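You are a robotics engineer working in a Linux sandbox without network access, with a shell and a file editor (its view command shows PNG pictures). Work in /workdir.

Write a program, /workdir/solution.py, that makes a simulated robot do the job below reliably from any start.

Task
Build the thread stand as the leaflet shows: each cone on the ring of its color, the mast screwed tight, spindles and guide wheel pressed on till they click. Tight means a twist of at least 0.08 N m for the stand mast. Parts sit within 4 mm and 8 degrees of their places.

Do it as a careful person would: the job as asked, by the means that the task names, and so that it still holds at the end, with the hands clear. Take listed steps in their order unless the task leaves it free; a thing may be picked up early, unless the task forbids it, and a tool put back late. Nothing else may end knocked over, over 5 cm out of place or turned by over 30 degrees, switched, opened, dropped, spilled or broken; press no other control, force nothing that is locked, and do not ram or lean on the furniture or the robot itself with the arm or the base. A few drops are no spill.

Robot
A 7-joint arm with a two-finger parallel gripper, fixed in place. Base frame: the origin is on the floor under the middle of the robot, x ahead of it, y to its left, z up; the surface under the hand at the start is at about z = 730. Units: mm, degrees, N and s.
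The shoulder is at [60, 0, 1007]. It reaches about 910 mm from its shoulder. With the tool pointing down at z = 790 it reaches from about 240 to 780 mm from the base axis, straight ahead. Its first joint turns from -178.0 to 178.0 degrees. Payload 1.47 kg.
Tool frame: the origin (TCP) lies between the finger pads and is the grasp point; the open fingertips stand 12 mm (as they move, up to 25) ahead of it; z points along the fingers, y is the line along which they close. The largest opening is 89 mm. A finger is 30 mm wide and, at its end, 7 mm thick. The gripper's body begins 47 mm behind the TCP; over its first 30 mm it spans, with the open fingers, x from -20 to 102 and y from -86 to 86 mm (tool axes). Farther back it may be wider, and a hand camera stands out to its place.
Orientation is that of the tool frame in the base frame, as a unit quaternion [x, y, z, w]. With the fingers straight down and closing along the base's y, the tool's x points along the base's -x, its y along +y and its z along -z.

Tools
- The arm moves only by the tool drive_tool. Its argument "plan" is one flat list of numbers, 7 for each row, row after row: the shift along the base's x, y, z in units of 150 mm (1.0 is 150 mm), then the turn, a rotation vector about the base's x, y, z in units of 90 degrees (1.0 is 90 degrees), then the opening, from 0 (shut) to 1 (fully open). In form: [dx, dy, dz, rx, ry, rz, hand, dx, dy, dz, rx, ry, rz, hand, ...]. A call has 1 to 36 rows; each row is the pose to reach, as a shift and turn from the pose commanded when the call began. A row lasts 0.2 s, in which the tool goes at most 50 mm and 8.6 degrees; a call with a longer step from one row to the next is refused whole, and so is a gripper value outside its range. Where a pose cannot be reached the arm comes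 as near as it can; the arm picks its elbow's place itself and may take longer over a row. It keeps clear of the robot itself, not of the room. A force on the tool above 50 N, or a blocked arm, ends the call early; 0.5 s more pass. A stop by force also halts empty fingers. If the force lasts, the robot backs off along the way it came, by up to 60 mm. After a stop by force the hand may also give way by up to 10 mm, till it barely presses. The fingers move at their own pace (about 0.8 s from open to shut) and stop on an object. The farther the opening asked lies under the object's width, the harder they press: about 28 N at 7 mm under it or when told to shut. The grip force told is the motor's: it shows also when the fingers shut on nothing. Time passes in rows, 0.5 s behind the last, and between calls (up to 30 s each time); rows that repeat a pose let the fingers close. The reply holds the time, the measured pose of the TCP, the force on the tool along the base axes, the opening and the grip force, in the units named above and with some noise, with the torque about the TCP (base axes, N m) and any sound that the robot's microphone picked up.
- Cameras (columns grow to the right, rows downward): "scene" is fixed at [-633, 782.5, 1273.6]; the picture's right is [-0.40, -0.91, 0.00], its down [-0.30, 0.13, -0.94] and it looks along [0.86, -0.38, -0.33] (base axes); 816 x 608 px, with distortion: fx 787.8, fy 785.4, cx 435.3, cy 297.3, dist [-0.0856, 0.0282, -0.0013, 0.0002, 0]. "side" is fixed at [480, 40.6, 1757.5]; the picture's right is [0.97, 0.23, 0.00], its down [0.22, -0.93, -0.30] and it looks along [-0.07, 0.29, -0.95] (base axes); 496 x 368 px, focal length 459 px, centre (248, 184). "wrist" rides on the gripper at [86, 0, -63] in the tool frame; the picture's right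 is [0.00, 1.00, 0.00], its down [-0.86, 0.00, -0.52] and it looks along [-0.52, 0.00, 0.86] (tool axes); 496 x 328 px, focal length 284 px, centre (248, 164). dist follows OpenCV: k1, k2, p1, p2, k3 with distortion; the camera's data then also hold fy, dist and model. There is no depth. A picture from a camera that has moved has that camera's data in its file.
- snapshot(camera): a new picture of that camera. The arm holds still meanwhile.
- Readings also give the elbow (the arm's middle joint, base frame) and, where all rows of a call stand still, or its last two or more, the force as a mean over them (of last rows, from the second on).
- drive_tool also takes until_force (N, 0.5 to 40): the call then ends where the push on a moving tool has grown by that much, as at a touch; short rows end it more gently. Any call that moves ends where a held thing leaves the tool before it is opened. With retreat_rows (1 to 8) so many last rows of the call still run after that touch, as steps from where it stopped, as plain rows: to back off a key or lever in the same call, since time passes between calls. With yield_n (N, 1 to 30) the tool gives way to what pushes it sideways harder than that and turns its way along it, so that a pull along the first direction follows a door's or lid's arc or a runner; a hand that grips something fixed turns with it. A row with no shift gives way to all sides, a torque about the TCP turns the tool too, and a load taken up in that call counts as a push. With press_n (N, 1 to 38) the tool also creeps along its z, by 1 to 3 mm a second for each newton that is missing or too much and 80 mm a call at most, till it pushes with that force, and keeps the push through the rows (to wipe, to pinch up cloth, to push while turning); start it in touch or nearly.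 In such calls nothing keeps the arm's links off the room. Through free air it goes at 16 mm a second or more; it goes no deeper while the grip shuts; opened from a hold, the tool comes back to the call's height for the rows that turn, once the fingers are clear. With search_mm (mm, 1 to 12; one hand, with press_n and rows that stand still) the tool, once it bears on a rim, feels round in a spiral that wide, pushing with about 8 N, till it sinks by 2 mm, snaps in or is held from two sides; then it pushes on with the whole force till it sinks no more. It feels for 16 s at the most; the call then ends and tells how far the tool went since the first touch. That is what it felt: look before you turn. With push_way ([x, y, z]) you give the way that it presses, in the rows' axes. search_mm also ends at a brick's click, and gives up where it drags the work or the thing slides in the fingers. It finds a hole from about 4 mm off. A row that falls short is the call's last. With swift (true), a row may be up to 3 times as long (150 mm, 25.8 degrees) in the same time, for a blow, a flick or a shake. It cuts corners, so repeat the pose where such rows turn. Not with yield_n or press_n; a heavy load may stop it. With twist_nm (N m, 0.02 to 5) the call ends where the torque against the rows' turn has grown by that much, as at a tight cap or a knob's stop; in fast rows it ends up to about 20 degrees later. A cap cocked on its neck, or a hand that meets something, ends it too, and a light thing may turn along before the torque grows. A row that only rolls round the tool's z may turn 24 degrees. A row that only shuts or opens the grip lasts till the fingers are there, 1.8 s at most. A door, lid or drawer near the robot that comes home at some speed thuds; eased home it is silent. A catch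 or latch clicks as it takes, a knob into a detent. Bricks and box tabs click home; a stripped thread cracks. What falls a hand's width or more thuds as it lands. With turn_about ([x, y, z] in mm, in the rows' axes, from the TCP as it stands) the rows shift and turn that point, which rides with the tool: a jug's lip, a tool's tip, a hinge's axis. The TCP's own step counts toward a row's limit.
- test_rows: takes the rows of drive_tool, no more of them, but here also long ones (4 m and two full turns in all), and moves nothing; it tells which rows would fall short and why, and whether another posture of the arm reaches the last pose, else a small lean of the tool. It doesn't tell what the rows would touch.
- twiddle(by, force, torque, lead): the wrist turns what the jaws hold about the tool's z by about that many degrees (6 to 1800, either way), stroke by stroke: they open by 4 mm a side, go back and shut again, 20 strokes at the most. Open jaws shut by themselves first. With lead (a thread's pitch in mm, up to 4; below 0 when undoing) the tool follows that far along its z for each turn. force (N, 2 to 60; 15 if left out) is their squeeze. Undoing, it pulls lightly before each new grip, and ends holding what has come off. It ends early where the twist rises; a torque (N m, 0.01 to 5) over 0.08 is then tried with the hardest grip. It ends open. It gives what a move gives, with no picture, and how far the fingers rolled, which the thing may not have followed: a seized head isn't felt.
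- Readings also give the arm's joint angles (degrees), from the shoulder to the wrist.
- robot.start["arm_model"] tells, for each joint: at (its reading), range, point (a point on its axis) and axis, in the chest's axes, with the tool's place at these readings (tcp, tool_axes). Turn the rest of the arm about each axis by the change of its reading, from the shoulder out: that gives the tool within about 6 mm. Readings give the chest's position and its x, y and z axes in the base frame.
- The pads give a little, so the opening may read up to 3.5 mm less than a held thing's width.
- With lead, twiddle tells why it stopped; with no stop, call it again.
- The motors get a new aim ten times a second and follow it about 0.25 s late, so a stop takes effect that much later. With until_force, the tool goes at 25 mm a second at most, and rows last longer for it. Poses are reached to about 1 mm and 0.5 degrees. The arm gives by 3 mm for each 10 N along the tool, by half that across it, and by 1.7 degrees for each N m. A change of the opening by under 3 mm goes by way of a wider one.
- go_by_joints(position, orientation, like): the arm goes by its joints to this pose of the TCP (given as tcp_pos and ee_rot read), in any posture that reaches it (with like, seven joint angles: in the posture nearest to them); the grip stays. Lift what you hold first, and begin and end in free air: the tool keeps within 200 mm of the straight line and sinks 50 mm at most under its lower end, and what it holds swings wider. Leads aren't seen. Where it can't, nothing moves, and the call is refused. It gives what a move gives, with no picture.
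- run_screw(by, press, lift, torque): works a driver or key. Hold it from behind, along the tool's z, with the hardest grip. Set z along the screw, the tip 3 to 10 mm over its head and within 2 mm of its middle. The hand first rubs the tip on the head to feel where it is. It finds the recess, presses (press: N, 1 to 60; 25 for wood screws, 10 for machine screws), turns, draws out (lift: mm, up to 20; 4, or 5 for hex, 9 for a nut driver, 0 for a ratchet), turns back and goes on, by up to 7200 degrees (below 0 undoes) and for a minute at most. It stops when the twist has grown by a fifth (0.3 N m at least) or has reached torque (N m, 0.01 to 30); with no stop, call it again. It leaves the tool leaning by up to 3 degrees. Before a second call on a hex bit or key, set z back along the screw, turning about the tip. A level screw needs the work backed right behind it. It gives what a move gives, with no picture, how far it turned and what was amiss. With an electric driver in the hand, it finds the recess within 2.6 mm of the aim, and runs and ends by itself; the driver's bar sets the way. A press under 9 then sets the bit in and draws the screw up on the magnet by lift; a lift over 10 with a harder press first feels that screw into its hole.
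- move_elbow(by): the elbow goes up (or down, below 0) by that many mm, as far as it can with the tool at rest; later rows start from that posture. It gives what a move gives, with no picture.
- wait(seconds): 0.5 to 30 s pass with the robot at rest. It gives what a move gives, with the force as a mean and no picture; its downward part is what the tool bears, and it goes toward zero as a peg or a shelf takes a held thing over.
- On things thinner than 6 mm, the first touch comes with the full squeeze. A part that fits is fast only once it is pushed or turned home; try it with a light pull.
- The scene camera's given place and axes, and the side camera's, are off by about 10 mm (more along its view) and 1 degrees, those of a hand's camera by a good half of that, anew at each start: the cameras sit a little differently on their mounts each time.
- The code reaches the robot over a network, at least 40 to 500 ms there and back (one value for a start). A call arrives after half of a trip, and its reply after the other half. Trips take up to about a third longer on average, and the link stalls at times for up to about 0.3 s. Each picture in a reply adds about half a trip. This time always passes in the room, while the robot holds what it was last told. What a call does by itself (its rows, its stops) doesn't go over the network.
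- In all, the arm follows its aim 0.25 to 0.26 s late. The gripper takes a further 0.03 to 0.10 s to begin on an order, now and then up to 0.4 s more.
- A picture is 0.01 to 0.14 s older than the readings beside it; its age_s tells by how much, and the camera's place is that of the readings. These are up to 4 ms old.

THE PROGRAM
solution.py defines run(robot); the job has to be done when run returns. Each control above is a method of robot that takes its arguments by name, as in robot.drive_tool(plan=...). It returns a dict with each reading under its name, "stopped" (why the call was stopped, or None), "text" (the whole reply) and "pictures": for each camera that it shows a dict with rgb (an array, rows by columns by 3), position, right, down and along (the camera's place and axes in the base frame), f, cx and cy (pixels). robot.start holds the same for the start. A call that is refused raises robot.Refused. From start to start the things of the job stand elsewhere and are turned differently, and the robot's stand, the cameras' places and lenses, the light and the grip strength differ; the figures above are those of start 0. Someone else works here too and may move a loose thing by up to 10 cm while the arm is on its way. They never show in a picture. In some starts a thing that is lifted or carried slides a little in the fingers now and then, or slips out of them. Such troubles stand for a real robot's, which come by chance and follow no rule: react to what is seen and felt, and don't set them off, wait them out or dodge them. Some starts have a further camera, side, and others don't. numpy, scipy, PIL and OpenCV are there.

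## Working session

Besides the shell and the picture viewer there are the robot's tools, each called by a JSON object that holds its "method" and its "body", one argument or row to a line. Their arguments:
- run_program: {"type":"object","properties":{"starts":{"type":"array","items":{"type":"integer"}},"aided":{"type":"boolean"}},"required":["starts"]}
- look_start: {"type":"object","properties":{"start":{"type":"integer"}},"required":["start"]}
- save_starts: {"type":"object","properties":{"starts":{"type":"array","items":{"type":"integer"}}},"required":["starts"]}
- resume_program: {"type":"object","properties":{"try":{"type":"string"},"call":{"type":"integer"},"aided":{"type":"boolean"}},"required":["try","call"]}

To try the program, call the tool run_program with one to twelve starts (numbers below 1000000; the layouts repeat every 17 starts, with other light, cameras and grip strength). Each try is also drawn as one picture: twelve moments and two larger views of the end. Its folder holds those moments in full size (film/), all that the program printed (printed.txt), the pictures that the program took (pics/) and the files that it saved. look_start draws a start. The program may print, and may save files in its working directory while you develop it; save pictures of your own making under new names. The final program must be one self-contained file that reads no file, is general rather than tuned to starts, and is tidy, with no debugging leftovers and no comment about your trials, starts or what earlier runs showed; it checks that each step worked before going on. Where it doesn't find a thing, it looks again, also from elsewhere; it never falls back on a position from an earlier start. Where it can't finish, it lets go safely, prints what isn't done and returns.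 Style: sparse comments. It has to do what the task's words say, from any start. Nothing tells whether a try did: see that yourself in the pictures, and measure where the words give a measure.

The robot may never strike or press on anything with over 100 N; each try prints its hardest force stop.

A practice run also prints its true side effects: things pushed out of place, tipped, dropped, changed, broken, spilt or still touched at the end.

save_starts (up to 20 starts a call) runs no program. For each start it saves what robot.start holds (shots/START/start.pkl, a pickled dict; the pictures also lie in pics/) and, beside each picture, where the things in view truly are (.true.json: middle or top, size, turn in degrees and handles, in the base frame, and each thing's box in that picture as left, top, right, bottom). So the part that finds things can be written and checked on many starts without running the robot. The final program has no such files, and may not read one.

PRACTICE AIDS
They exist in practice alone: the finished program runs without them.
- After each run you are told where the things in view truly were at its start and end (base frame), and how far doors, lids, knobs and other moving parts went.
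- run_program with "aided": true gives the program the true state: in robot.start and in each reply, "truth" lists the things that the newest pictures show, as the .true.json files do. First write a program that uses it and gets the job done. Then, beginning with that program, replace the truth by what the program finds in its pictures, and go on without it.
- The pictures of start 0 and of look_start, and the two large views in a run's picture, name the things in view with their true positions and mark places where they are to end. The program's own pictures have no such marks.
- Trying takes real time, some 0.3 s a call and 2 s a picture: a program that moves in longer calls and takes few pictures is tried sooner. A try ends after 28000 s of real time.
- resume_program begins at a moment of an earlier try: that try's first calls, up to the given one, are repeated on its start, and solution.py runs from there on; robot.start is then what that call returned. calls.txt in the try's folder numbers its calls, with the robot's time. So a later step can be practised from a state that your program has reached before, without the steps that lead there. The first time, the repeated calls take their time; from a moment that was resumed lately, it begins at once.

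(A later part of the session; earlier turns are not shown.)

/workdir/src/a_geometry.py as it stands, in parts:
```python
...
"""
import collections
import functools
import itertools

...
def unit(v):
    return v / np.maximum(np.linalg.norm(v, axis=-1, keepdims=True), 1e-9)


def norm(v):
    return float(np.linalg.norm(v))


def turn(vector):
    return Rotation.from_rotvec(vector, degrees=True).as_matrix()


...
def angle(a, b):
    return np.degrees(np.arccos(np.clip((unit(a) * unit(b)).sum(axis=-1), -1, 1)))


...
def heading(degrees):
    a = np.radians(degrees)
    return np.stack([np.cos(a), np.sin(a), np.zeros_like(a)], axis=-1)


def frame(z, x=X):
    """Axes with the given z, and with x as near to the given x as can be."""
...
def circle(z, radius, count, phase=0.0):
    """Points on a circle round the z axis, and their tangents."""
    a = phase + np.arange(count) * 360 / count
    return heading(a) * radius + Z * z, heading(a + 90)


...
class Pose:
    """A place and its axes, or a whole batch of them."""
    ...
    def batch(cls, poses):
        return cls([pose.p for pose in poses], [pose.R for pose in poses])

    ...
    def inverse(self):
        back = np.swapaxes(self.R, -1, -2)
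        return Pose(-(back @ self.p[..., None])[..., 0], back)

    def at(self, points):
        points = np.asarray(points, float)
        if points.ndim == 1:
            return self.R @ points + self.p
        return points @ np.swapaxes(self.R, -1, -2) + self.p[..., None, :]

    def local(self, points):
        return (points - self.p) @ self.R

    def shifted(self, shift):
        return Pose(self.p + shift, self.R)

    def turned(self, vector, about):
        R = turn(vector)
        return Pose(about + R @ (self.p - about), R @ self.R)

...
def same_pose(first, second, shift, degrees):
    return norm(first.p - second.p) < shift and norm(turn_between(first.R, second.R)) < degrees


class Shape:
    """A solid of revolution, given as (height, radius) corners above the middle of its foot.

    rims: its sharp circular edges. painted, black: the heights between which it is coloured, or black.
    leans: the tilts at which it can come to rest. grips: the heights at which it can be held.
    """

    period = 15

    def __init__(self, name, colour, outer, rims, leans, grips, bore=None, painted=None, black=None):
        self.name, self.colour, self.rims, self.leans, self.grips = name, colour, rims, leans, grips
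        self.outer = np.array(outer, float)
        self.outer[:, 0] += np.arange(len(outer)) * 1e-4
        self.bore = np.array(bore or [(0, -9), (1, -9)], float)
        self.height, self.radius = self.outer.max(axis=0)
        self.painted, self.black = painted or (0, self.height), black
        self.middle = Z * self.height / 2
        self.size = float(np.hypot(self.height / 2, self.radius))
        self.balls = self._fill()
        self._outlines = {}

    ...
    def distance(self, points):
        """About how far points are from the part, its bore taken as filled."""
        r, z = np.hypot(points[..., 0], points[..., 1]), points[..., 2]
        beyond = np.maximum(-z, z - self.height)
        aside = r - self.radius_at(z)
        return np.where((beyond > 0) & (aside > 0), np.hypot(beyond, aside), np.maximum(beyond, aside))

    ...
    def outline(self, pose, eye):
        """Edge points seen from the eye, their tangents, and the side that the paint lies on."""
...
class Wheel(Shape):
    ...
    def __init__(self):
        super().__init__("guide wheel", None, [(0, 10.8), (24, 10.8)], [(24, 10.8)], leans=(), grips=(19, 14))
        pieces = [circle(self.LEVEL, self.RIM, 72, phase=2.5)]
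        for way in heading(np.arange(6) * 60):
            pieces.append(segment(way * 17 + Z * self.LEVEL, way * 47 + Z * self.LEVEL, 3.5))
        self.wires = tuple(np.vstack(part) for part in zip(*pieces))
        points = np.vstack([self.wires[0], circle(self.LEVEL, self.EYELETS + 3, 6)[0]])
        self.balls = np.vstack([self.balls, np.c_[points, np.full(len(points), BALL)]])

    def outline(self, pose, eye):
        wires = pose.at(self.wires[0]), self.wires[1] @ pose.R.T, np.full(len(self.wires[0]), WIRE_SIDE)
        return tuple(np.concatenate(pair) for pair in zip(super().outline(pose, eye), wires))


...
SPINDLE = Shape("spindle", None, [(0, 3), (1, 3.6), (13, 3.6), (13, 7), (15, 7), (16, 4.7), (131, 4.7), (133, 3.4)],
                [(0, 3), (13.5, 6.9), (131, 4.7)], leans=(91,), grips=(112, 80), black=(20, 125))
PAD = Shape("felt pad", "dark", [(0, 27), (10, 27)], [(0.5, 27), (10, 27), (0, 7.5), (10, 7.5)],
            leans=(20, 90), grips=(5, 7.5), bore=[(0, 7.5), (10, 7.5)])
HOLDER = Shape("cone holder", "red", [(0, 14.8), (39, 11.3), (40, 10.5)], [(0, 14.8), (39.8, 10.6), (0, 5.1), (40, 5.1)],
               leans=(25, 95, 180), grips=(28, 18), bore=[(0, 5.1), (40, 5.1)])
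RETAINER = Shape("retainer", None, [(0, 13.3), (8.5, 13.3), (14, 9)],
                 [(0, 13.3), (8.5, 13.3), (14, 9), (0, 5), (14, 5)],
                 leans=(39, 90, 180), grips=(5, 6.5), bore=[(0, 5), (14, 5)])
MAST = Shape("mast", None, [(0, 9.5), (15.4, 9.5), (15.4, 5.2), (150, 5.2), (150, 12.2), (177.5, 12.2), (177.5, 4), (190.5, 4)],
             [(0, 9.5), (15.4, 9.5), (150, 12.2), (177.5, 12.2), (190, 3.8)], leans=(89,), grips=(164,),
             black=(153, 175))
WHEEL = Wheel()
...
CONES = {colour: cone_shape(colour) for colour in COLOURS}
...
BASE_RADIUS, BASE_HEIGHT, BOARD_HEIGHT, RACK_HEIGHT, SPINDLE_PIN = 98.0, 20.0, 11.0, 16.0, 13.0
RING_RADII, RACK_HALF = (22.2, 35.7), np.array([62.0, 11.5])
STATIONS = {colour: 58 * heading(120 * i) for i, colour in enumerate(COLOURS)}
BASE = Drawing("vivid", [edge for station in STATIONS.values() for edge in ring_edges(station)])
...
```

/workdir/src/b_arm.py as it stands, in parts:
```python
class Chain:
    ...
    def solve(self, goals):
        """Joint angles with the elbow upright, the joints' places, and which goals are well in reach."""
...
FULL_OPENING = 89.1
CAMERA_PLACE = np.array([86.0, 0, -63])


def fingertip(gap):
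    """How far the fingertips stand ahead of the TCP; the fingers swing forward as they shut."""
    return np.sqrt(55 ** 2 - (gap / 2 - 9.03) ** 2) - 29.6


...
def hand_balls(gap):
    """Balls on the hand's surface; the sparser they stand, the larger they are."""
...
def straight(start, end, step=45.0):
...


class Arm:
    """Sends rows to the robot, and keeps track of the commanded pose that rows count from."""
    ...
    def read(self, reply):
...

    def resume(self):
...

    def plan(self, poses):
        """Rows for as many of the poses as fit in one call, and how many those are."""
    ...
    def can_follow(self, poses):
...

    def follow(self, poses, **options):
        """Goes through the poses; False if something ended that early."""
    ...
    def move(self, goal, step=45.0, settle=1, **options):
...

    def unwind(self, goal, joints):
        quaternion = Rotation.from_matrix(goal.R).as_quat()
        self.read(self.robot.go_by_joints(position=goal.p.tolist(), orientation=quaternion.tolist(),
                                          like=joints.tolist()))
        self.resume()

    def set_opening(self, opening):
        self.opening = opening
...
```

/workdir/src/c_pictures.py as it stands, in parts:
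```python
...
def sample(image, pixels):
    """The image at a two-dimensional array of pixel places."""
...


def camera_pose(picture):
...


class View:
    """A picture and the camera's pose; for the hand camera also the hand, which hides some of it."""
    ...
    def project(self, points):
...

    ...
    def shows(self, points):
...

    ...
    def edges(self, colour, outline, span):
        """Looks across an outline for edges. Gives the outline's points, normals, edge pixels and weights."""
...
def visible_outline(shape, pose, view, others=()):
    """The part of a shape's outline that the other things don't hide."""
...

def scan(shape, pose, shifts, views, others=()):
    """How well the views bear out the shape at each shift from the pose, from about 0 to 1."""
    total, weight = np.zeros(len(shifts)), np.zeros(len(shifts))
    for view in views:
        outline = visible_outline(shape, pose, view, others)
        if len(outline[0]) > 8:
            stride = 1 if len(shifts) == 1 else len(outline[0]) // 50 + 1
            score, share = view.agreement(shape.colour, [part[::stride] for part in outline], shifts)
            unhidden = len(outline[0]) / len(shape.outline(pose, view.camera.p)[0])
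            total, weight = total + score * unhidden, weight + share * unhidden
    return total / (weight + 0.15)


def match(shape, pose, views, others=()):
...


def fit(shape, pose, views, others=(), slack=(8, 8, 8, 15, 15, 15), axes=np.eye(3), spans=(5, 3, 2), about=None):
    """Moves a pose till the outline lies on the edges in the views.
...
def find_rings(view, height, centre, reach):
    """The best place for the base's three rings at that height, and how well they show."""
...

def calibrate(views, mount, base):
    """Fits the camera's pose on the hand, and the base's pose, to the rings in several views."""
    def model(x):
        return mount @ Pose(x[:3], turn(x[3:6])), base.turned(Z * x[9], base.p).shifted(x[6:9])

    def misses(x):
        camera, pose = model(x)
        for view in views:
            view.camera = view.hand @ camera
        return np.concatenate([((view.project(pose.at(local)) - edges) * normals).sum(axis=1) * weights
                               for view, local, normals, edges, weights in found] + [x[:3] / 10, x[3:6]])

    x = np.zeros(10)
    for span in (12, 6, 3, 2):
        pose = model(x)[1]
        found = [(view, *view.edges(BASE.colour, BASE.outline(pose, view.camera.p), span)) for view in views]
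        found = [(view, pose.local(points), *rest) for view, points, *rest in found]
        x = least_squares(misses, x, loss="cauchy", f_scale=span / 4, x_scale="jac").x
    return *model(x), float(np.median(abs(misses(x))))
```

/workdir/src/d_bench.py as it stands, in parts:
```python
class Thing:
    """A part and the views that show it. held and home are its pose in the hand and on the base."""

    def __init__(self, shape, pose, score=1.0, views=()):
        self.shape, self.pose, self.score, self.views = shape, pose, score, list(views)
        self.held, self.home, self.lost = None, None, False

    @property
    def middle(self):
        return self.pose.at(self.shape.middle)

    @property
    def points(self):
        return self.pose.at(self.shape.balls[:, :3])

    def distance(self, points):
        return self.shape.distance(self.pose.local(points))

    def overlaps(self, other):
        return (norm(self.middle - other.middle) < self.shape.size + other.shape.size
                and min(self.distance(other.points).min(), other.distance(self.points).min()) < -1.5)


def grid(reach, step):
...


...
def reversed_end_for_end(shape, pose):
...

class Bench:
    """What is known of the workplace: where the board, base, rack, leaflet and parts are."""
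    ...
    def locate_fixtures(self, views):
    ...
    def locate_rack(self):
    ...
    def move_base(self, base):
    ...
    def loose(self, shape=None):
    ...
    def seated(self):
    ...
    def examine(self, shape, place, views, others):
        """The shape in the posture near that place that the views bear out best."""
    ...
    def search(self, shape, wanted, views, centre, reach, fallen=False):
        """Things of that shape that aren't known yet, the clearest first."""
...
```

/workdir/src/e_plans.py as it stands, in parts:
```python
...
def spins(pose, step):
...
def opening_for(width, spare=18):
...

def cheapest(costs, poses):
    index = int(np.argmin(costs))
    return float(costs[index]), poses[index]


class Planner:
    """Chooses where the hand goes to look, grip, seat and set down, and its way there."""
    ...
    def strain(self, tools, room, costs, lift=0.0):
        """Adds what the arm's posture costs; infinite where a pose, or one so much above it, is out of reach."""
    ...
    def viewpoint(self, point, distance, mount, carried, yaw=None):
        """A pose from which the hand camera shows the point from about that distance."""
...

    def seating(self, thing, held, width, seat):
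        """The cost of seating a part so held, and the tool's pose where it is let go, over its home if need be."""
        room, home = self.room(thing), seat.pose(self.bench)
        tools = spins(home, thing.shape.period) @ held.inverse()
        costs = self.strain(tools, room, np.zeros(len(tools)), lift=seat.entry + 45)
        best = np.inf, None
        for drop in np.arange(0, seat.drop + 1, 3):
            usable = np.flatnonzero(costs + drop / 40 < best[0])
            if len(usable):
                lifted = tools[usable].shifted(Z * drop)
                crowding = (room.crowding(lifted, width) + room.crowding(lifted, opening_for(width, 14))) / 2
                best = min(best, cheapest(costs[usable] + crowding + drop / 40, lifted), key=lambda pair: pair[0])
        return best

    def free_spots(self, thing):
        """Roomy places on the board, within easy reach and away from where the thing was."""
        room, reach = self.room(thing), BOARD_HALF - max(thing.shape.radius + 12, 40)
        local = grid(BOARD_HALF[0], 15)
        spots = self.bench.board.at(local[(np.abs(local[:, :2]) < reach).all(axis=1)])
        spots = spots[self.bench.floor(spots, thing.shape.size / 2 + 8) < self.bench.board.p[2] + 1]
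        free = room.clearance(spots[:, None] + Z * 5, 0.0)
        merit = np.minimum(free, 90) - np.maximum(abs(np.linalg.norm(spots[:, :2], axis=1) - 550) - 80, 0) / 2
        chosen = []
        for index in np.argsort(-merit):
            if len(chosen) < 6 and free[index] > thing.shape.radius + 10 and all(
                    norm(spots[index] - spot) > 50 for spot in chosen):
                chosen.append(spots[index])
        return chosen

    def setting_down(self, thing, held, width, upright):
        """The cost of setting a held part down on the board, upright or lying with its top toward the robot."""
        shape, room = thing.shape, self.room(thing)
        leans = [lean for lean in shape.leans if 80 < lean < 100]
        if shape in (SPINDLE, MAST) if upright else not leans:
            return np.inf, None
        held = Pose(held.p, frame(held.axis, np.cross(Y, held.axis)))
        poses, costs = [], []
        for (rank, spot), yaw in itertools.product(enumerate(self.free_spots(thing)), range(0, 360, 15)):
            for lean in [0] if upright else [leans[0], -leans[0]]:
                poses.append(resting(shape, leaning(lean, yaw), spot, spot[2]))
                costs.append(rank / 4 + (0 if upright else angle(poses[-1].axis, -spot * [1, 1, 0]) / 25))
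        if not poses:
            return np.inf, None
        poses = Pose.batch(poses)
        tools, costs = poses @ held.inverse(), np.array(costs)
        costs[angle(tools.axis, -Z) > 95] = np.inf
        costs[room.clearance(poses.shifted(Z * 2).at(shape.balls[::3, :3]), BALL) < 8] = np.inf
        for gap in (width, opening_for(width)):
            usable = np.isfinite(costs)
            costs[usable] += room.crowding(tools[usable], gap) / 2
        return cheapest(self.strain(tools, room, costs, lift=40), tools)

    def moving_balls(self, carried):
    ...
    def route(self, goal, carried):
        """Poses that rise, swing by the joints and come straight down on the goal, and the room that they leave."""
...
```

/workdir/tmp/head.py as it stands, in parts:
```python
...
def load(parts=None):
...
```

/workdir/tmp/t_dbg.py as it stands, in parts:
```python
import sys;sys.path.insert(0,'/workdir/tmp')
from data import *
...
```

```bash
cd /workdir && python3 - <<'E'
def sub(f,a,b):
    s=open(f).read();assert s.count(a)==1,(f,a,s.count(a));open(f,'w').write(s.replace(a,b))
A,B,C,D,E='src/a_geometry.py','src/b_arm.py','src/c_pictures.py','src/d_bench.py','src/e_plans.py'
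s=open(E).read();a=s.index('    def seating(');b=s.index('    def free_spots')
s=s[:a]+'''    def hover(self, thing, grasp):
        """A pose short of the grasp from which the camera shows the thing well."""
        tools = Pose.batch([grasp.tool.shifted(Z * up - grasp.tool.axis * back)
                            for back, up in ((75, 0), (65, 25), (50, 55), (25, 85), (0, 110))])
        room = self.room()
        return cheapest(self.strain(tools, room, room.crowding(tools, grasp.opening, 12) + range(len(tools))), tools)

    def seating(self, thing, held, width, seat):
        """The cost of seating a part so held, its turn about its post, and how far over its home it is let go."""
        room, period = self.room(thing), thing.shape.period
        tools = spins(self.bench.base @ seat.home, period) @ held.inverse()
        costs = self.strain(tools, room, np.zeros(len(tools)), lift=seat.entry + 45)
        best = np.inf, 0, 0
        for drop in range(0, seat.drop + 1, 3):
            usable = np.flatnonzero(costs + drop / 40 < best[0])
            if len(usable):
                lifted = tools[usable].shifted(Z * drop)
                crowding = room.crowding(lifted, width) + room.crowding(lifted, opening_for(width, 14))
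                cost, index = cheapest(costs[usable] + crowding / 2 + drop / 40, usable)
                best = min(best, (cost, index * period, drop))
        return best

'''+s[b:]
s=s.replace('''        held = Pose(held.p, frame(held.axis, np.cross(Y, held.axis)))
''','')
s=s.replace('''def cheapest(costs, poses):
    index = int(np.argmin(costs))
    return float(costs[index]), poses[index]''','''def cheapest(costs, choices):
    index = int(np.argmin(costs))
    return float(costs[index]), choices[index]''')
open(E,'w').write(s)
sub(D,'''    """A part and the views that show it. held and home are its pose in the hand and on the base."""
''','''    """A part and the views that show it.

    held, home: its pose in the hand, and on the base once seated. perched: it is on its post, but not home.
    """
''')
sub(D,'self.held, self.home, self.lost = None, None, False','''self.held = self.width = self.home = None
        self.lost = self.perched = self.fastened = self.stayed = False''')
sub(B,'''    def unwind(self, goal, joints):
        quaternion = Rotation.from_matrix(goal.R).as_quat()
        self.read(self.robot.go_by_joints(position=goal.p.tolist(), orientation=quaternion.tolist(),
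                                          like=joints.tolist()))
        self.resume()
''','''    def lower(self, goal):
        """Goes down slowly; False if the hand or its load met something."""
        near = goal.shifted(Z * min(7, self.aim.p[2] - goal.p[2]))
        return self.follow(straight(self.aim, near, 20) + straight(near, goal, 2.5), until_force=5)

    def align(self, goal, point, tolerance, height_tolerance=2.0):
        """Every move ends a little off, so this nudges the tool till a point that rides with it is in place."""
        for attempt in range(14):
            miss, leeway = self.tool.at(point) - goal.at(point), 1 + attempt / 12
            if norm(miss[:2]) < tolerance * leeway and abs(miss[2]) < height_tolerance * leeway:
                break
            if not self.follow([goal.shifted(Z * 0.05 * (-1) ** attempt)]):
                break

    def press(self, force, rows):
        """Creeps straight down till it pushes with that force; True if something clicked."""
        self.read(self.robot.drive_tool(plan=self.plan([self.aim] * rows)[0], press_n=force, push_way=[0, 0, -1]))
        self.resume()
        return any(sound in self.text for sound in ("snap", "click"))

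    def twiddle(self, by, torque):
        reply = self.robot.twiddle(by=by, force=15, torque=torque, lead=np.sign(by) * THREAD_PITCH)
        self.read(reply)
        self.resume()
        self.opening = self.gap

    def unwind(self):
        """Brings the elbow upright again, with the tool ending where it is."""
        joints = self.chain.solve(Pose.batch([self.aim]))[0][0]
        quaternion = Rotation.from_matrix(self.aim.R).as_quat()
        self.read(self.robot.go_by_joints(position=self.aim.p.tolist(), orientation=quaternion.tolist(),
                                          like=joints.tolist()))
        self.resume()
''')
sub(B,'CAMERA_PLACE = np.array([86.0, 0, -63])\n','')
sub(A,'RING_RADII, RACK_HALF =','TABLE_HEIGHT, THREAD_PITCH = 730.0, 1.25\nRING_RADII, RACK_HALF =')
E
cat > src/f_job.py <<'E'


# entry: how far over its home a part meets its post. drop: how far over its home it may be let go.
Seat = collections.namedtuple("Seat", "shape home entry drop tolerance")


def seats():
    """Each part's place on the base, in the leaflet's order."""
    stations = [STATIONS[colour] for colour in ("blue", "green", "gold")]
    cones = [CONES[colour] for colour in ("blue", "green", "gold")]
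    top, on_pad, on_cone = SPINDLE.height - SPINDLE_PIN, PAD.height, PAD.height + cones[0].height
    return ([Seat(SPINDLE, Pose(at - Z * SPINDLE_PIN), SPINDLE_PIN, 0, 0.5) for at in stations]
            + [Seat(PAD, Pose(at), top, 90, 1.0) for at in stations]
            + [Seat(HOLDER, Pose(at + Z * on_pad), top - on_pad, 75, 0.6) for at in stations]
            + [Seat(cone, Pose(at + Z * on_pad), top - on_pad, 24, 1.2) for cone, at in zip(cones, stations)]
            + [Seat(RETAINER, Pose(at + Z * on_cone), top - on_cone, 6, 0.6) for at in stations]
            + [Seat(MAST, Pose(Z * 4), 13, 0, 0.6), Seat(WHEEL, Pose(Z * 181.7), 13, 0, 0.6)])


SEATS = seats()
COUNTS = collections.Counter(seat.shape for seat in SEATS)
SEARCH_ORDER = (*CONES.values(), HOLDER, PAD, MAST, SPINDLE, WHEEL, RETAINER)
SURVEY = ((-90, -130), (-290, -130), (-290, 60), (-290, 230), (-90, 150), (100, 150), (310, 130), (310, -130), (100, -130))
# Where to try when a part bears on its post's end: across the fingers, and along their line.
NUDGES = ((0, 0), (0, 0), (1.5, 0), (-1.5, 0), (0, 1.5), (0, -1.5), (3, 0), (-3, 0), (1.8, 1.8), (-1.8, -1.8),
          (1.8, -1.8), (-1.8, 1.8), (4.5, 0), (-4.5, 0))
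SHOWN, TIGHT = 0.3, 0.15


class Setback(Exception):
    """A step went wrong and has to be begun afresh."""


class Slip(Setback):
    """The part has left the fingers."""


class Unfinished(Exception):
    """The job can't go on."""


def between_fingers(shape, held):
    """The held pose with the part's axis midway between the fingers, where they put it."""
    axis = held.axis * [1, 0, 1]
    return Pose(held.p * [1, 0, 1], frame(axis, held.R[:, 0] if shape is WHEEL else np.cross(Y, axis)))


class Worker:
    """Moves the hand about the bench, and keeps what is known of the bench up to date."""

    def __init__(self, robot):
        self.robot, self.arm = robot, Arm(robot)
        hand = Pose(self.arm.tool.p, self.arm.chain.tool.R)
        self.mount = self.stated_mount = hand.inverse() @ camera_pose(robot.start["pictures"]["wrist"])
        self.bench = self.planner = None
        self.white, self.carried = 1.0, []
        self.watching = self.base_moved = False

    def travel(self, goal):
        for attempt in range(2):
            if attempt or abs(self.arm.joints[2]) > 45:
                self.rise_to(self.bench.board.p[2] + MAST.height + 70)
                self.arm.unwind()
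            clear, poses = self.planner.route(goal, self.carried)
            if clear < 3:
                raise Setback("there is no clear way for the hand")
            if self.arm.can_follow(poses):
                arrived = self.arm.follow(poses)
                self.check_grip()
                if arrived:
                    return
                if "force" in (self.arm.stopped or ""):
                    raise Setback("the hand met something on its way")
        raise Setback("the arm can't get there")

    def rise(self, by, step=30.0):
        self.arm.move(self.arm.aim.shifted(Z * by), step, settle=0)
        self.check_grip()

    def rise_to(self, height):
        balls = self.planner.moving_balls(self.carried)
        lowest = (self.arm.aim.at(balls[:, :3])[:, 2] - balls[:, 3]).min()
        if lowest < height:
            self.rise(height - lowest)

    def check_grip(self):
        for thing in self.carried:
            thing.pose = self.arm.tool @ thing.held
            if self.arm.gap < 0.6 * thing.width:
                self.carried, thing.lost, thing.views = [], True, []
                self.arm.set_opening(opening_for(thing.width))
                raise Slip(f"the {thing.shape.name} slipped out of the fingers")

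    def picture(self):
        picture = self.robot.snapshot(camera="wrist")["pictures"]["wrist"]
        hand = camera_pose(picture) @ self.stated_mount.inverse()
        view = View(picture, hand @ self.mount, self.white, hand, self.arm.gap)
        if self.watching:
            self.watch(view)
        return view

    def look(self, point, distance, yaw=None):
        if not self.carried:
            self.arm.opening = 0
        cost, pose = self.planner.viewpoint(point, distance, self.mount, self.carried, yaw)
        if not np.isfinite(cost):
            raise Setback("the camera can't get to see there")
        self.travel(pose)
        return self.picture()

    def watch(self, view):
        """Notes where a picture shows that the base or a loose thing is no longer where it was."""
        bench = self.bench
        for thing in bench.loose():
            others = bench.others(thing)
            if (thing not in self.carried and not thing.stayed and not thing.perched
                    and in_sight(thing.shape, thing.pose, view, others, 400) > 0.75):
                thing.lost = scan(thing.shape, thing.pose, grid(3, 1.5), [view], others).max() < 0.2
        if in_sight(BASE, bench.base, view, bench.others(), 330) > 0.3:
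            base = fit(BASE, bench.base, [view], bench.others(), slack=(1, 1, 0.01, 0.01, 0.01, 0.7))
            self.base_moved |= not same_pose(base, bench.base, 1.3, 1.2) or match(BASE, base, [view], bench.others()) < SHOWN

    def set_bench(self, base, ceiling):
        self.bench = Bench(base)
        self.planner = Planner(self.arm, self.bench)
        self.planner.ceiling = ceiling

    def find_base(self):
        """Looks where the first pictures suggest, then all round, till the rings show."""
        height, ahead = TABLE_HEIGHT + BOARD_HEIGHT + BASE_HEIGHT, np.array([400, 100])
        guesses = [find_rings(View(picture, camera_pose(picture)), height, ahead, 600)
                   for picture in self.robot.start["pictures"].values()]
        guesses = [pose for score, pose in sorted(guesses, key=lambda pair: -pair[0]) if score > 0.15]
        guesses += [Pose(heading(way) * 550 + Z * height, turn(Z * way)) for way in (0, 35, 70, -35, -70)]
        for guess in guesses:
            self.set_bench(guess, ceiling=265)
            with contextlib.suppress(Setback):
                view = self.look(guess.p, 420)
                score, base = find_rings(view, height, guess.p, 330)
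                if score > 0.55:
                    white = np.median(sample(view.rgb, view.project(base.at(circle(0, 70, 3, 60)[0]))[None])[0], axis=0)
                    self.white = white / white.mean()
                    return self.set_bench(base, ceiling=MAST.height + 10)
        raise Unfinished("the base wasn't found")

    def calibrate(self, views):
        """Finds the hand camera's true mount, and with it the base, from views of the rings."""
        self.mount, base, miss = calibrate(views, self.mount, self.bench.base, self.bench.others())
        if miss > 0.6:
            raise Setback("the views of the base don't agree")
        self.bench.move_base(base)

    def get_bearings(self):
        bench = self.bench
        rings = [self.look(bench.base.p, 310, yaw) for yaw in (0, 120, -120)]
        found = [find_rings(view, bench.base.p[2], bench.base.p, 150)[1] for view in rings]
        bench.base = Pose(np.mean([base.p for base in found], axis=0), found[0].R)
        self.calibrate(rings)
        self.set_bench(bench.base, self.planner.ceiling)
        views = rings + self.survey()
        self.bench.locate_fixtures(views)
        if not self.identify(SEARCH_ORDER, views):
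            views += self.survey(90)
            self.identify(SEARCH_ORDER, views, fallen=True)
        self.planner.ceiling = -99
        self.calibrate(rings + [self.look(self.bench.base.p, 170, yaw) for yaw in (-90, 90)])
        self.bench.board.p[2] = self.bench.base.p[2] - BASE_HEIGHT
        for view in views:
            view.camera = view.hand @ self.mount
        self.watching = True

    def survey(self, yaw=None):
        views = []
        for place in SURVEY:
            with contextlib.suppress(Setback):
                views.append(self.look(self.bench.board.at([*place, 0]), 360, yaw))
        return views

    def identify(self, shapes, views, centre=None, fallen=False):
        """Adds the missing things of those shapes that the views show; True if none is missing then."""
        bench, complete = self.bench, True
        centre, reach = (bench.board.p, 520) if centre is None else (centre, 200)
        for shape in shapes:
            missing = COUNTS[shape] - sum(thing.shape is shape for thing in bench.others())
            if missing:
                found = bench.search(shape, missing, views, centre, reach, fallen)[:missing]
                found = [thing for thing in found if thing.score > shape.sure]
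                bench.things += found
                bench.locate_rack()
                complete &= len(found) == missing
        return complete

    def relocate_base(self):
        bench = self.bench
        views = [self.look(bench.base.p, 290, yaw) for yaw in (60, -60)]
        guesses = [bench.base] + [find_rings(view, bench.base.p[2], bench.base.p, 180)[1] for view in views]
        found = []
        for guess in guesses:
            for spans in ((12, 6), (4, 2, 2)):
                bench.move_base(guess)
                guess = fit(BASE, guess, views, bench.others(), slack=(9, 9, 0.01, 0.01, 0.01, 9), spans=spans)
            found.append((match(BASE, guess, views, bench.others()), guess))
        score, base = max(found, key=lambda pair: pair[0])
        bench.move_base(base if score > SHOWN else guesses[0])
        self.base_moved = score <= SHOWN
        if self.base_moved:
            raise Setback("the base doesn't show where it was")

    def catch_up(self, needed):
        """Looks for whatever has moved: near where it was, and for a needed shape then all over the table."""
        bench = self.bench
        if self.base_moved:
            self.relocate_base()
        for thing in [thing for thing in bench.things if thing.lost]:
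            place = np.r_[thing.middle[:2], bench.board.p[2]]
            views = [self.look(place, 330, yaw) for yaw in (60, -60)]
            bench.things.remove(thing)
            if self.identify([thing.shape], views, place) or self.identify([thing.shape], views, place, fallen=True):
                bench.things[-1].stayed = norm(bench.things[-1].middle - thing.middle) < 5
        for yaw in (None, 90, -90):
            if not bench.loose(needed):
                self.identify([needed], self.survey(yaw), fallen=True)
        if not bench.loose(needed):
            raise Unfinished(f"the {needed.name} wasn't found")

    def inspect(self, thing):
        """Fits a thing afresh to a picture from close by."""
        bench, shape, view = self.bench, thing.shape, self.picture()
        alone, joint = (bench.examine(shape, thing.middle, views, bench.others(thing))
                        for views in ([view], [view] + thing.views))
        thing.lost = match(shape, joint.pose, [view], bench.others(thing)) < max(shape.sure, alone.score - 0.15)
        if thing.lost:
            raise Setback(f"the {shape.name} isn't where it was")
        thing.pose = alone.pose if max(alone.pose.tilt, joint.pose.tilt) < 1 else joint.pose
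        thing.views = joint.views

    def measure(self, thing):
        """Finds how the part lies in the fingers now."""
        view, shape = self.picture(), thing.shape
        hand, grip = view.hand, Z * (fingertip(view.gap) - 7)
        shifts = grid(15, 1.5)[:, [0, 2, 1]]
        trials = []
        for pitch in np.arange(-40, 41, 2 if shape.size > 60 else 5):
            pose = hand @ thing.held.turned(Y * pitch, grip)
            scores = scan(shape, pose, shifts @ hand.R.T, [view]) - np.linalg.norm(shifts, axis=1) / 200
            trials.append((scores.max() - abs(pitch) / 500, pose.shifted(hand.R @ shifts[scores.argmax()])))
        poses = [hand @ thing.held, max(trials, key=lambda pair: pair[0])[1]]
        if shape in (HOLDER, RETAINER):
            poses.append(reversed_end_for_end(shape, poses[0]))
        poses = [fit(shape, pose, [view], slack=(2, 0.3, 1.5, 0.3, 4, 15), axes=hand.R, about=hand.at(grip))
                 for pose in poses]
        scores = [match(shape, pose, [view]) - doubt for pose, doubt in zip(poses, (0, 0.05, 0.1))]
        if max(scores) > 0.2:
            thing.held = between_fingers(shape, hand.inverse() @ poses[np.argmax(scores)])


class Builder(Worker):
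    """Fetches the parts and seats them."""

    def __init__(self, robot):
        super().__init__(robot)
        self.done, self.barred = 0, []

    def build(self):
        self.find_base()
        self.persist(self.get_bearings, 3)
        for seat in SEATS:
            self.barred = []
            self.persist(functools.partial(self.install, seat), 12)
            self.done += 1

    def persist(self, step, attempts):
        """Repeats a step till it doesn't give False."""
        for _ in range(attempts):
            try:
                if step() is not False:
                    return
            except (Setback, self.robot.Refused) as trouble:
                print(f"Trying again: {trouble}.")
                with contextlib.suppress(Setback, self.robot.Refused):
                    self.rise(60, step=15)
        raise Unfinished("a step kept failing")

    def install(self, seat):
        """One go at a part: True if it is home then. The go may also just stand it up or clear its way."""
        thing = self.carried[0] if self.carried else self.fetch(seat)
        try:
            if thing.shape is not seat.shape or not self.deliver(thing, seat):
                self.set_down(thing)
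        except Slip as slip:
            print(f"Trying again: {slip}.")
            self.rise(70)
        near = norm((thing.pose.p - self.bench.base.at(seat.home.p))[:2]) < 30
        return bool(thing.shape is seat.shape and near and self.confirm(thing, seat))

    def grasp_for(self, thing, seat, without=()):
        """A grasp to seat the thing from, else one to stand it up from, else one to lay it down better."""
        planner = self.planner
        purposes = [lambda hold: planner.setting_down(thing, hold.pose, hold.width, True)[0],
                    lambda hold: planner.setting_down(thing, hold.pose, hold.width, False)[0]]
        if thing.shape is seat.shape:
            purposes.insert(0, lambda hold: planner.seating(thing, hold.pose, hold.width, seat)[0])
        return next(filter(None, (planner.grasp(thing, purpose, self.barred, without) for purpose in purposes)), None)

    def choose(self, seat):
        """The part to fetch and its grasp; where none can be gripped, a loose thing that is in the way."""
        bench = self.bench
        things = sorted(bench.loose(seat.shape), key=lambda thing: (not thing.perched, thing.pose.tilt // 10,
                                                                    -self.elbow_room(thing)))
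        for thing in things:
            if grasp := self.grasp_for(thing, seat):
                return thing, grasp
        for thing, other in itertools.product(things, bench.loose()):
            if (other.shape not in (SPINDLE, MAST, seat.shape) and norm(other.middle - thing.middle) < 170
                    and self.grasp_for(thing, seat, [other]) and (grasp := self.grasp_for(other, seat))):
                return other, grasp
        raise Unfinished(f"the hand can't get at the {seat.shape.name}")

    def elbow_room(self, thing):
        return min(other.distance(thing.middle) for other in self.bench.others(thing))

    def fetch(self, seat):
        self.catch_up(seat.shape)
        thing, grasp = self.choose(seat)
        if not thing.perched:
            self.arm.opening = grasp.opening
            cost, hover = self.planner.hover(thing, grasp)
            if np.isfinite(cost):
                self.travel(hover)
            else:
                self.look(thing.middle, 200)
            self.inspect(thing)
            if self.base_moved or any(other.lost for other in self.bench.things):
                raise Setback("something nearby has moved")
            if not (grasp := self.grasp_for(thing, seat)):
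                raise Setback(f"the {thing.shape.name} can't be gripped as it lies")
        self.pick(thing, grasp)
        return thing

    def pick(self, thing, grasp):
        arm = self.arm
        arm.opening = grasp.opening
        tips = grasp.tool.at(hand_balls(round(grasp.opening))[:, :3])[:, 2].min()
        self.barred.append(grasp.tool)
        self.travel(grasp.tool.shifted(Z * max(25, thing.points[:, 2].max() - tips + 14)))
        if not arm.lower(grasp.tool) and arm.tool.p[2] > grasp.tool.p[2] + 2:
            thing.lost = True
            raise Setback(f"the fingers met something over the {thing.shape.name}")
        arm.align(grasp.tool, Z * fingertip(grasp.width), 1.0, 0.8)
        arm.set_opening(0)
        if abs(arm.gap - grasp.width) > 3.5:
            arm.set_opening(grasp.opening)
            thing.lost = True
            raise Setback(f"the fingers didn't close on the {thing.shape.name} as they should")
        self.barred.pop()
        thing.held = between_fingers(thing.shape, arm.tool.inverse() @ thing.pose)
        thing.width, thing.views, thing.perched, thing.stayed = arm.gap, [], False, False
        self.carried = [thing]
        self.rise(30, step=8)

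    def release(self, rise):
        (thing,), self.carried = self.carried, []
        thing.pose = self.arm.tool @ thing.held
        self.arm.set_opening(opening_for(thing.width, 14))
        self.rise(rise)

    def set_down(self, thing):
        plans = (self.planner.setting_down(thing, thing.held, thing.width, upright) for upright in (True, False))
        tool = next((tool for cost, tool in plans if np.isfinite(cost)), None)
        if tool is None:
            raise Unfinished(f"there is no place to set the {thing.shape.name} down")
        place, held = tool @ thing.held, thing.held
        self.travel(tool.shifted(Z * 35))
        self.measure(thing)
        if not same_pose(held, thing.held, 8, 8):
            raise Setback(f"the {thing.shape.name} has shifted in the fingers")
        tool = place @ thing.held.inverse()
        self.arm.move(tool.shifted(Z * 20))
        self.arm.lower(tool.shifted(Z * 2))
        self.arm.press(2, rows=6)
        self.check_grip()
        self.release(70)

    def deliver(self, thing, seat):
        """Carries the part to its seat and leaves it there; False if it can't be seated from this hold."""
        for _ in range(4):
            cost, spin, drop = self.planner.seating(thing, thing.held, thing.width, seat)
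            if not np.isfinite(cost):
                return False
            home, held = seat.home @ Pose(R=turn(Z * spin)), thing.held
            self.travel(self.tool_over(thing, home, seat.entry + 22))
            self.measure(thing)
            if self.base_moved:
                self.relocate_base()
            elif same_pose(held, thing.held, 5, 5):
                break
        self.enter(thing, seat, home)
        if thing.shape is MAST:
            self.screw(thing, home)
        elif not thing.fastened:
            self.arm.lower(self.arm.aim.shifted(Z * (max(drop, 2) - self.height_over(thing, home))))
            if drop == 0:
                self.arm.press(5, rows=5)
        self.check_grip()
        self.release(max(50, seat.entry + 15 - drop))
        return True

    def tool_over(self, thing, home, height):
        return (self.bench.base @ home).shifted(Z * height) @ thing.held.inverse()

    def height_over(self, thing, home):
        return (self.arm.tool @ thing.held).p[2] - self.bench.base.at(home.p)[2]

    def enter(self, thing, seat, home):
        """Gets the part onto its post or into its hole, and presses it till it clicks if it is to click."""
        arm, clicks = self.arm, thing.shape in (SPINDLE, WHEEL)
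        for across, along in NUDGES:
            line = arm.aim.R[:, 1]
            goal = self.tool_over(thing, home, seat.entry + 4).shifted(line * along + unit(np.cross(line, Z)) * across)
            arm.move(goal, step=10)
            arm.align(goal, thing.held.p, seat.tolerance)
            self.check_grip()
            thing.fastened = arm.press(8 if clicks else 5, rows=10) and clicks
            sunk = seat.entry - self.height_over(thing, home)
            for force in (14, 22) if clicks and sunk > 3 else ():
                if force < 20 or not thing.fastened:
                    thing.fastened |= arm.press(force, rows=5)
            self.check_grip()
            if thing.fastened if clicks else sunk > min(10, seat.entry - 8):
                return
            if not clicks or sunk < 8:
                thing.held = thing.held.shifted(thing.held.axis * sunk)
            self.rise(max(sunk, 0) + 14, step=5)
            self.measure(thing)
            if self.base_moved:
                break
        raise Setback(f"the {thing.shape.name} didn't go onto its place")

    def screw(self, thing, home):
        """Screws the mast tight if it lies along the tool's axis; else it is left standing, to be gripped anew."""
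        arm = self.arm
        if angle(thing.held.axis, -Z) > 2.5 or abs(thing.held.at(Z * MAST.grips[0])[0]) > 2:
            return
        start = self.height_over(thing, home)
        for _ in range(4):
            arm.twiddle(1440, TIGHT)
            if arm.stopped:
                break
        thing.fastened = "torque" in (arm.stopped or "") and start - self.height_over(thing, home) > 3
        if not thing.fastened:
            arm.twiddle(-1800, 2 * TIGHT)

    def confirm(self, thing, seat):
        """Looks whether the part is home. If it is on its post short of that, it is perched, else lost."""
        bench, shape = self.bench, thing.shape
        thing.perched, thing.lost, lifts = True, False, np.outer(np.arange(-2, seat.entry + 4, 0.5), Z)
        for yaw in (None, 60, -60):
            home = bench.base @ seat.home
            thing.pose = home
            view = self.picture() if yaw is None else self.look(home.at(shape.middle), 220, yaw)
            if self.base_moved:
                self.relocate_base()
                continue
            scores = scan(shape, home, lifts, [view], bench.others(thing)) - lifts[:, 2].clip(0, 8) / 200
            lift = lifts[scores.argmax()]
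            thing.pose, thing.lost = home.shifted(lift), scores.max() < SHOWN
            if not thing.lost and lift[2] < 3 and (thing.fastened or shape not in (SPINDLE, MAST, WHEEL)):
                thing.home, thing.perched = seat.home, False
                return True
        if thing.fastened and shape is MAST:
            raise Unfinished("the mast is tight, but doesn't show at its height")
        thing.fastened = False
        return False

    def withdraw(self):
        """Sets down what is still held, and takes the hand clear of everything."""
        if self.bench is None:
            return
        with contextlib.suppress(Setback, Unfinished, self.robot.Refused):
            for thing in self.carried:
                self.set_down(thing)
        with contextlib.suppress(Setback, self.robot.Refused):
            if self.carried:
                self.arm.lower(self.arm.aim.shifted(Z * (TABLE_HEIGHT - self.carried[0].points[:, 2].min())))
                self.release(60)
            self.rise_to(self.bench.base.p[2] + 280)


def run(robot):
    builder = Builder(robot)
    try:
        builder.build()
    except Unfinished as reason:
        left = ", ".join(seat.shape.name for seat in SEATS[builder.done:])
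        print(f"Not finished: {reason}. Still to be fitted: {left}.")
    builder.withdraw()
E
python3 - <<'E'
def sub(f,a,b):
    s=open(f).read();assert s.count(a)==1,(f,a,s.count(a));open(f,'w').write(s.replace(a,b))
import os;os.chdir('/workdir')
A,B,C,D,E='src/a_geometry.py','src/b_arm.py','src/c_pictures.py','src/d_bench.py','src/e_plans.py'
sub(A,'import collections\n','import collections\nimport contextlib\n')
sub(A,'painted=None, black=None):','painted=None, black=None, sure=0.36):')
sub(A,'self.painted, self.black = painted or (0, self.height), black','self.painted, self.black, self.sure = painted or (0, self.height), black, sure')
sub(A,'''grips: the heights at which it can be held.
''','''grips: the heights at which it can be held.
    sure: the score in pictures from which it counts as seen.
''')
sub(A,'black=(20, 125))','black=(20, 125), sure=0.45)')
sub(A,'black=(153, 175))','black=(153, 175), sure=0.42)')
sub(A,'leans=(), grips=(19, 14))','leans=(), grips=(19, 14), sure=0.3)')
sub(C,'''def scan(shape''','''def in_sight(shape, pose, view, others, within):
    """The share of the outline that shows in the view; none if it is farther off than given."""
    if norm(pose.p - view.camera.p) > within or view.camera.local(pose.p)[2] < 60:
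        return 0.0
    points = visible_outline(shape, pose, view, others)[0]
    return view.shows(points).sum() / len(shape.outline(pose, view.camera.p)[0]) if len(points) else 0.0


def scan(shape''')
sub(C,'def calibrate(views, mount, base):','def calibrate(views, mount, base, others):')
sub(C,'view.edges(BASE.colour, BASE.outline(pose, view.camera.p), span))','view.edges(BASE.colour, visible_outline(BASE, pose, view, others), span))')
sub(E,'    def hover(self, thing, grasp):\n        """A pose short of the grasp from which the camera shows the thing well."""','    def hover(self, grasp):\n        """A pose short of the grasp from which the camera shows the part well."""')
sub('src/f_job.py','self.planner.hover(thing, grasp)','self.planner.hover(grasp)')
E
python3 -c "
import sys;sys.path.insert(0,'tmp');import head;S=head.load();print(len(S.SEATS))"; cat runs/008_start1/calls.txt | sed -n '1,8p;300,306p' | cut -c1-220
```

```text
17
1 5.2 s go_by_joints
2 6.2 s drive_tool
3 8.0 s drive_tool
4 9.4 s drive_tool
5 9.5 s snapshot
6 11.0 s drive_tool
7 12.0 s drive_tool
8 12.9 s drive_tool
```

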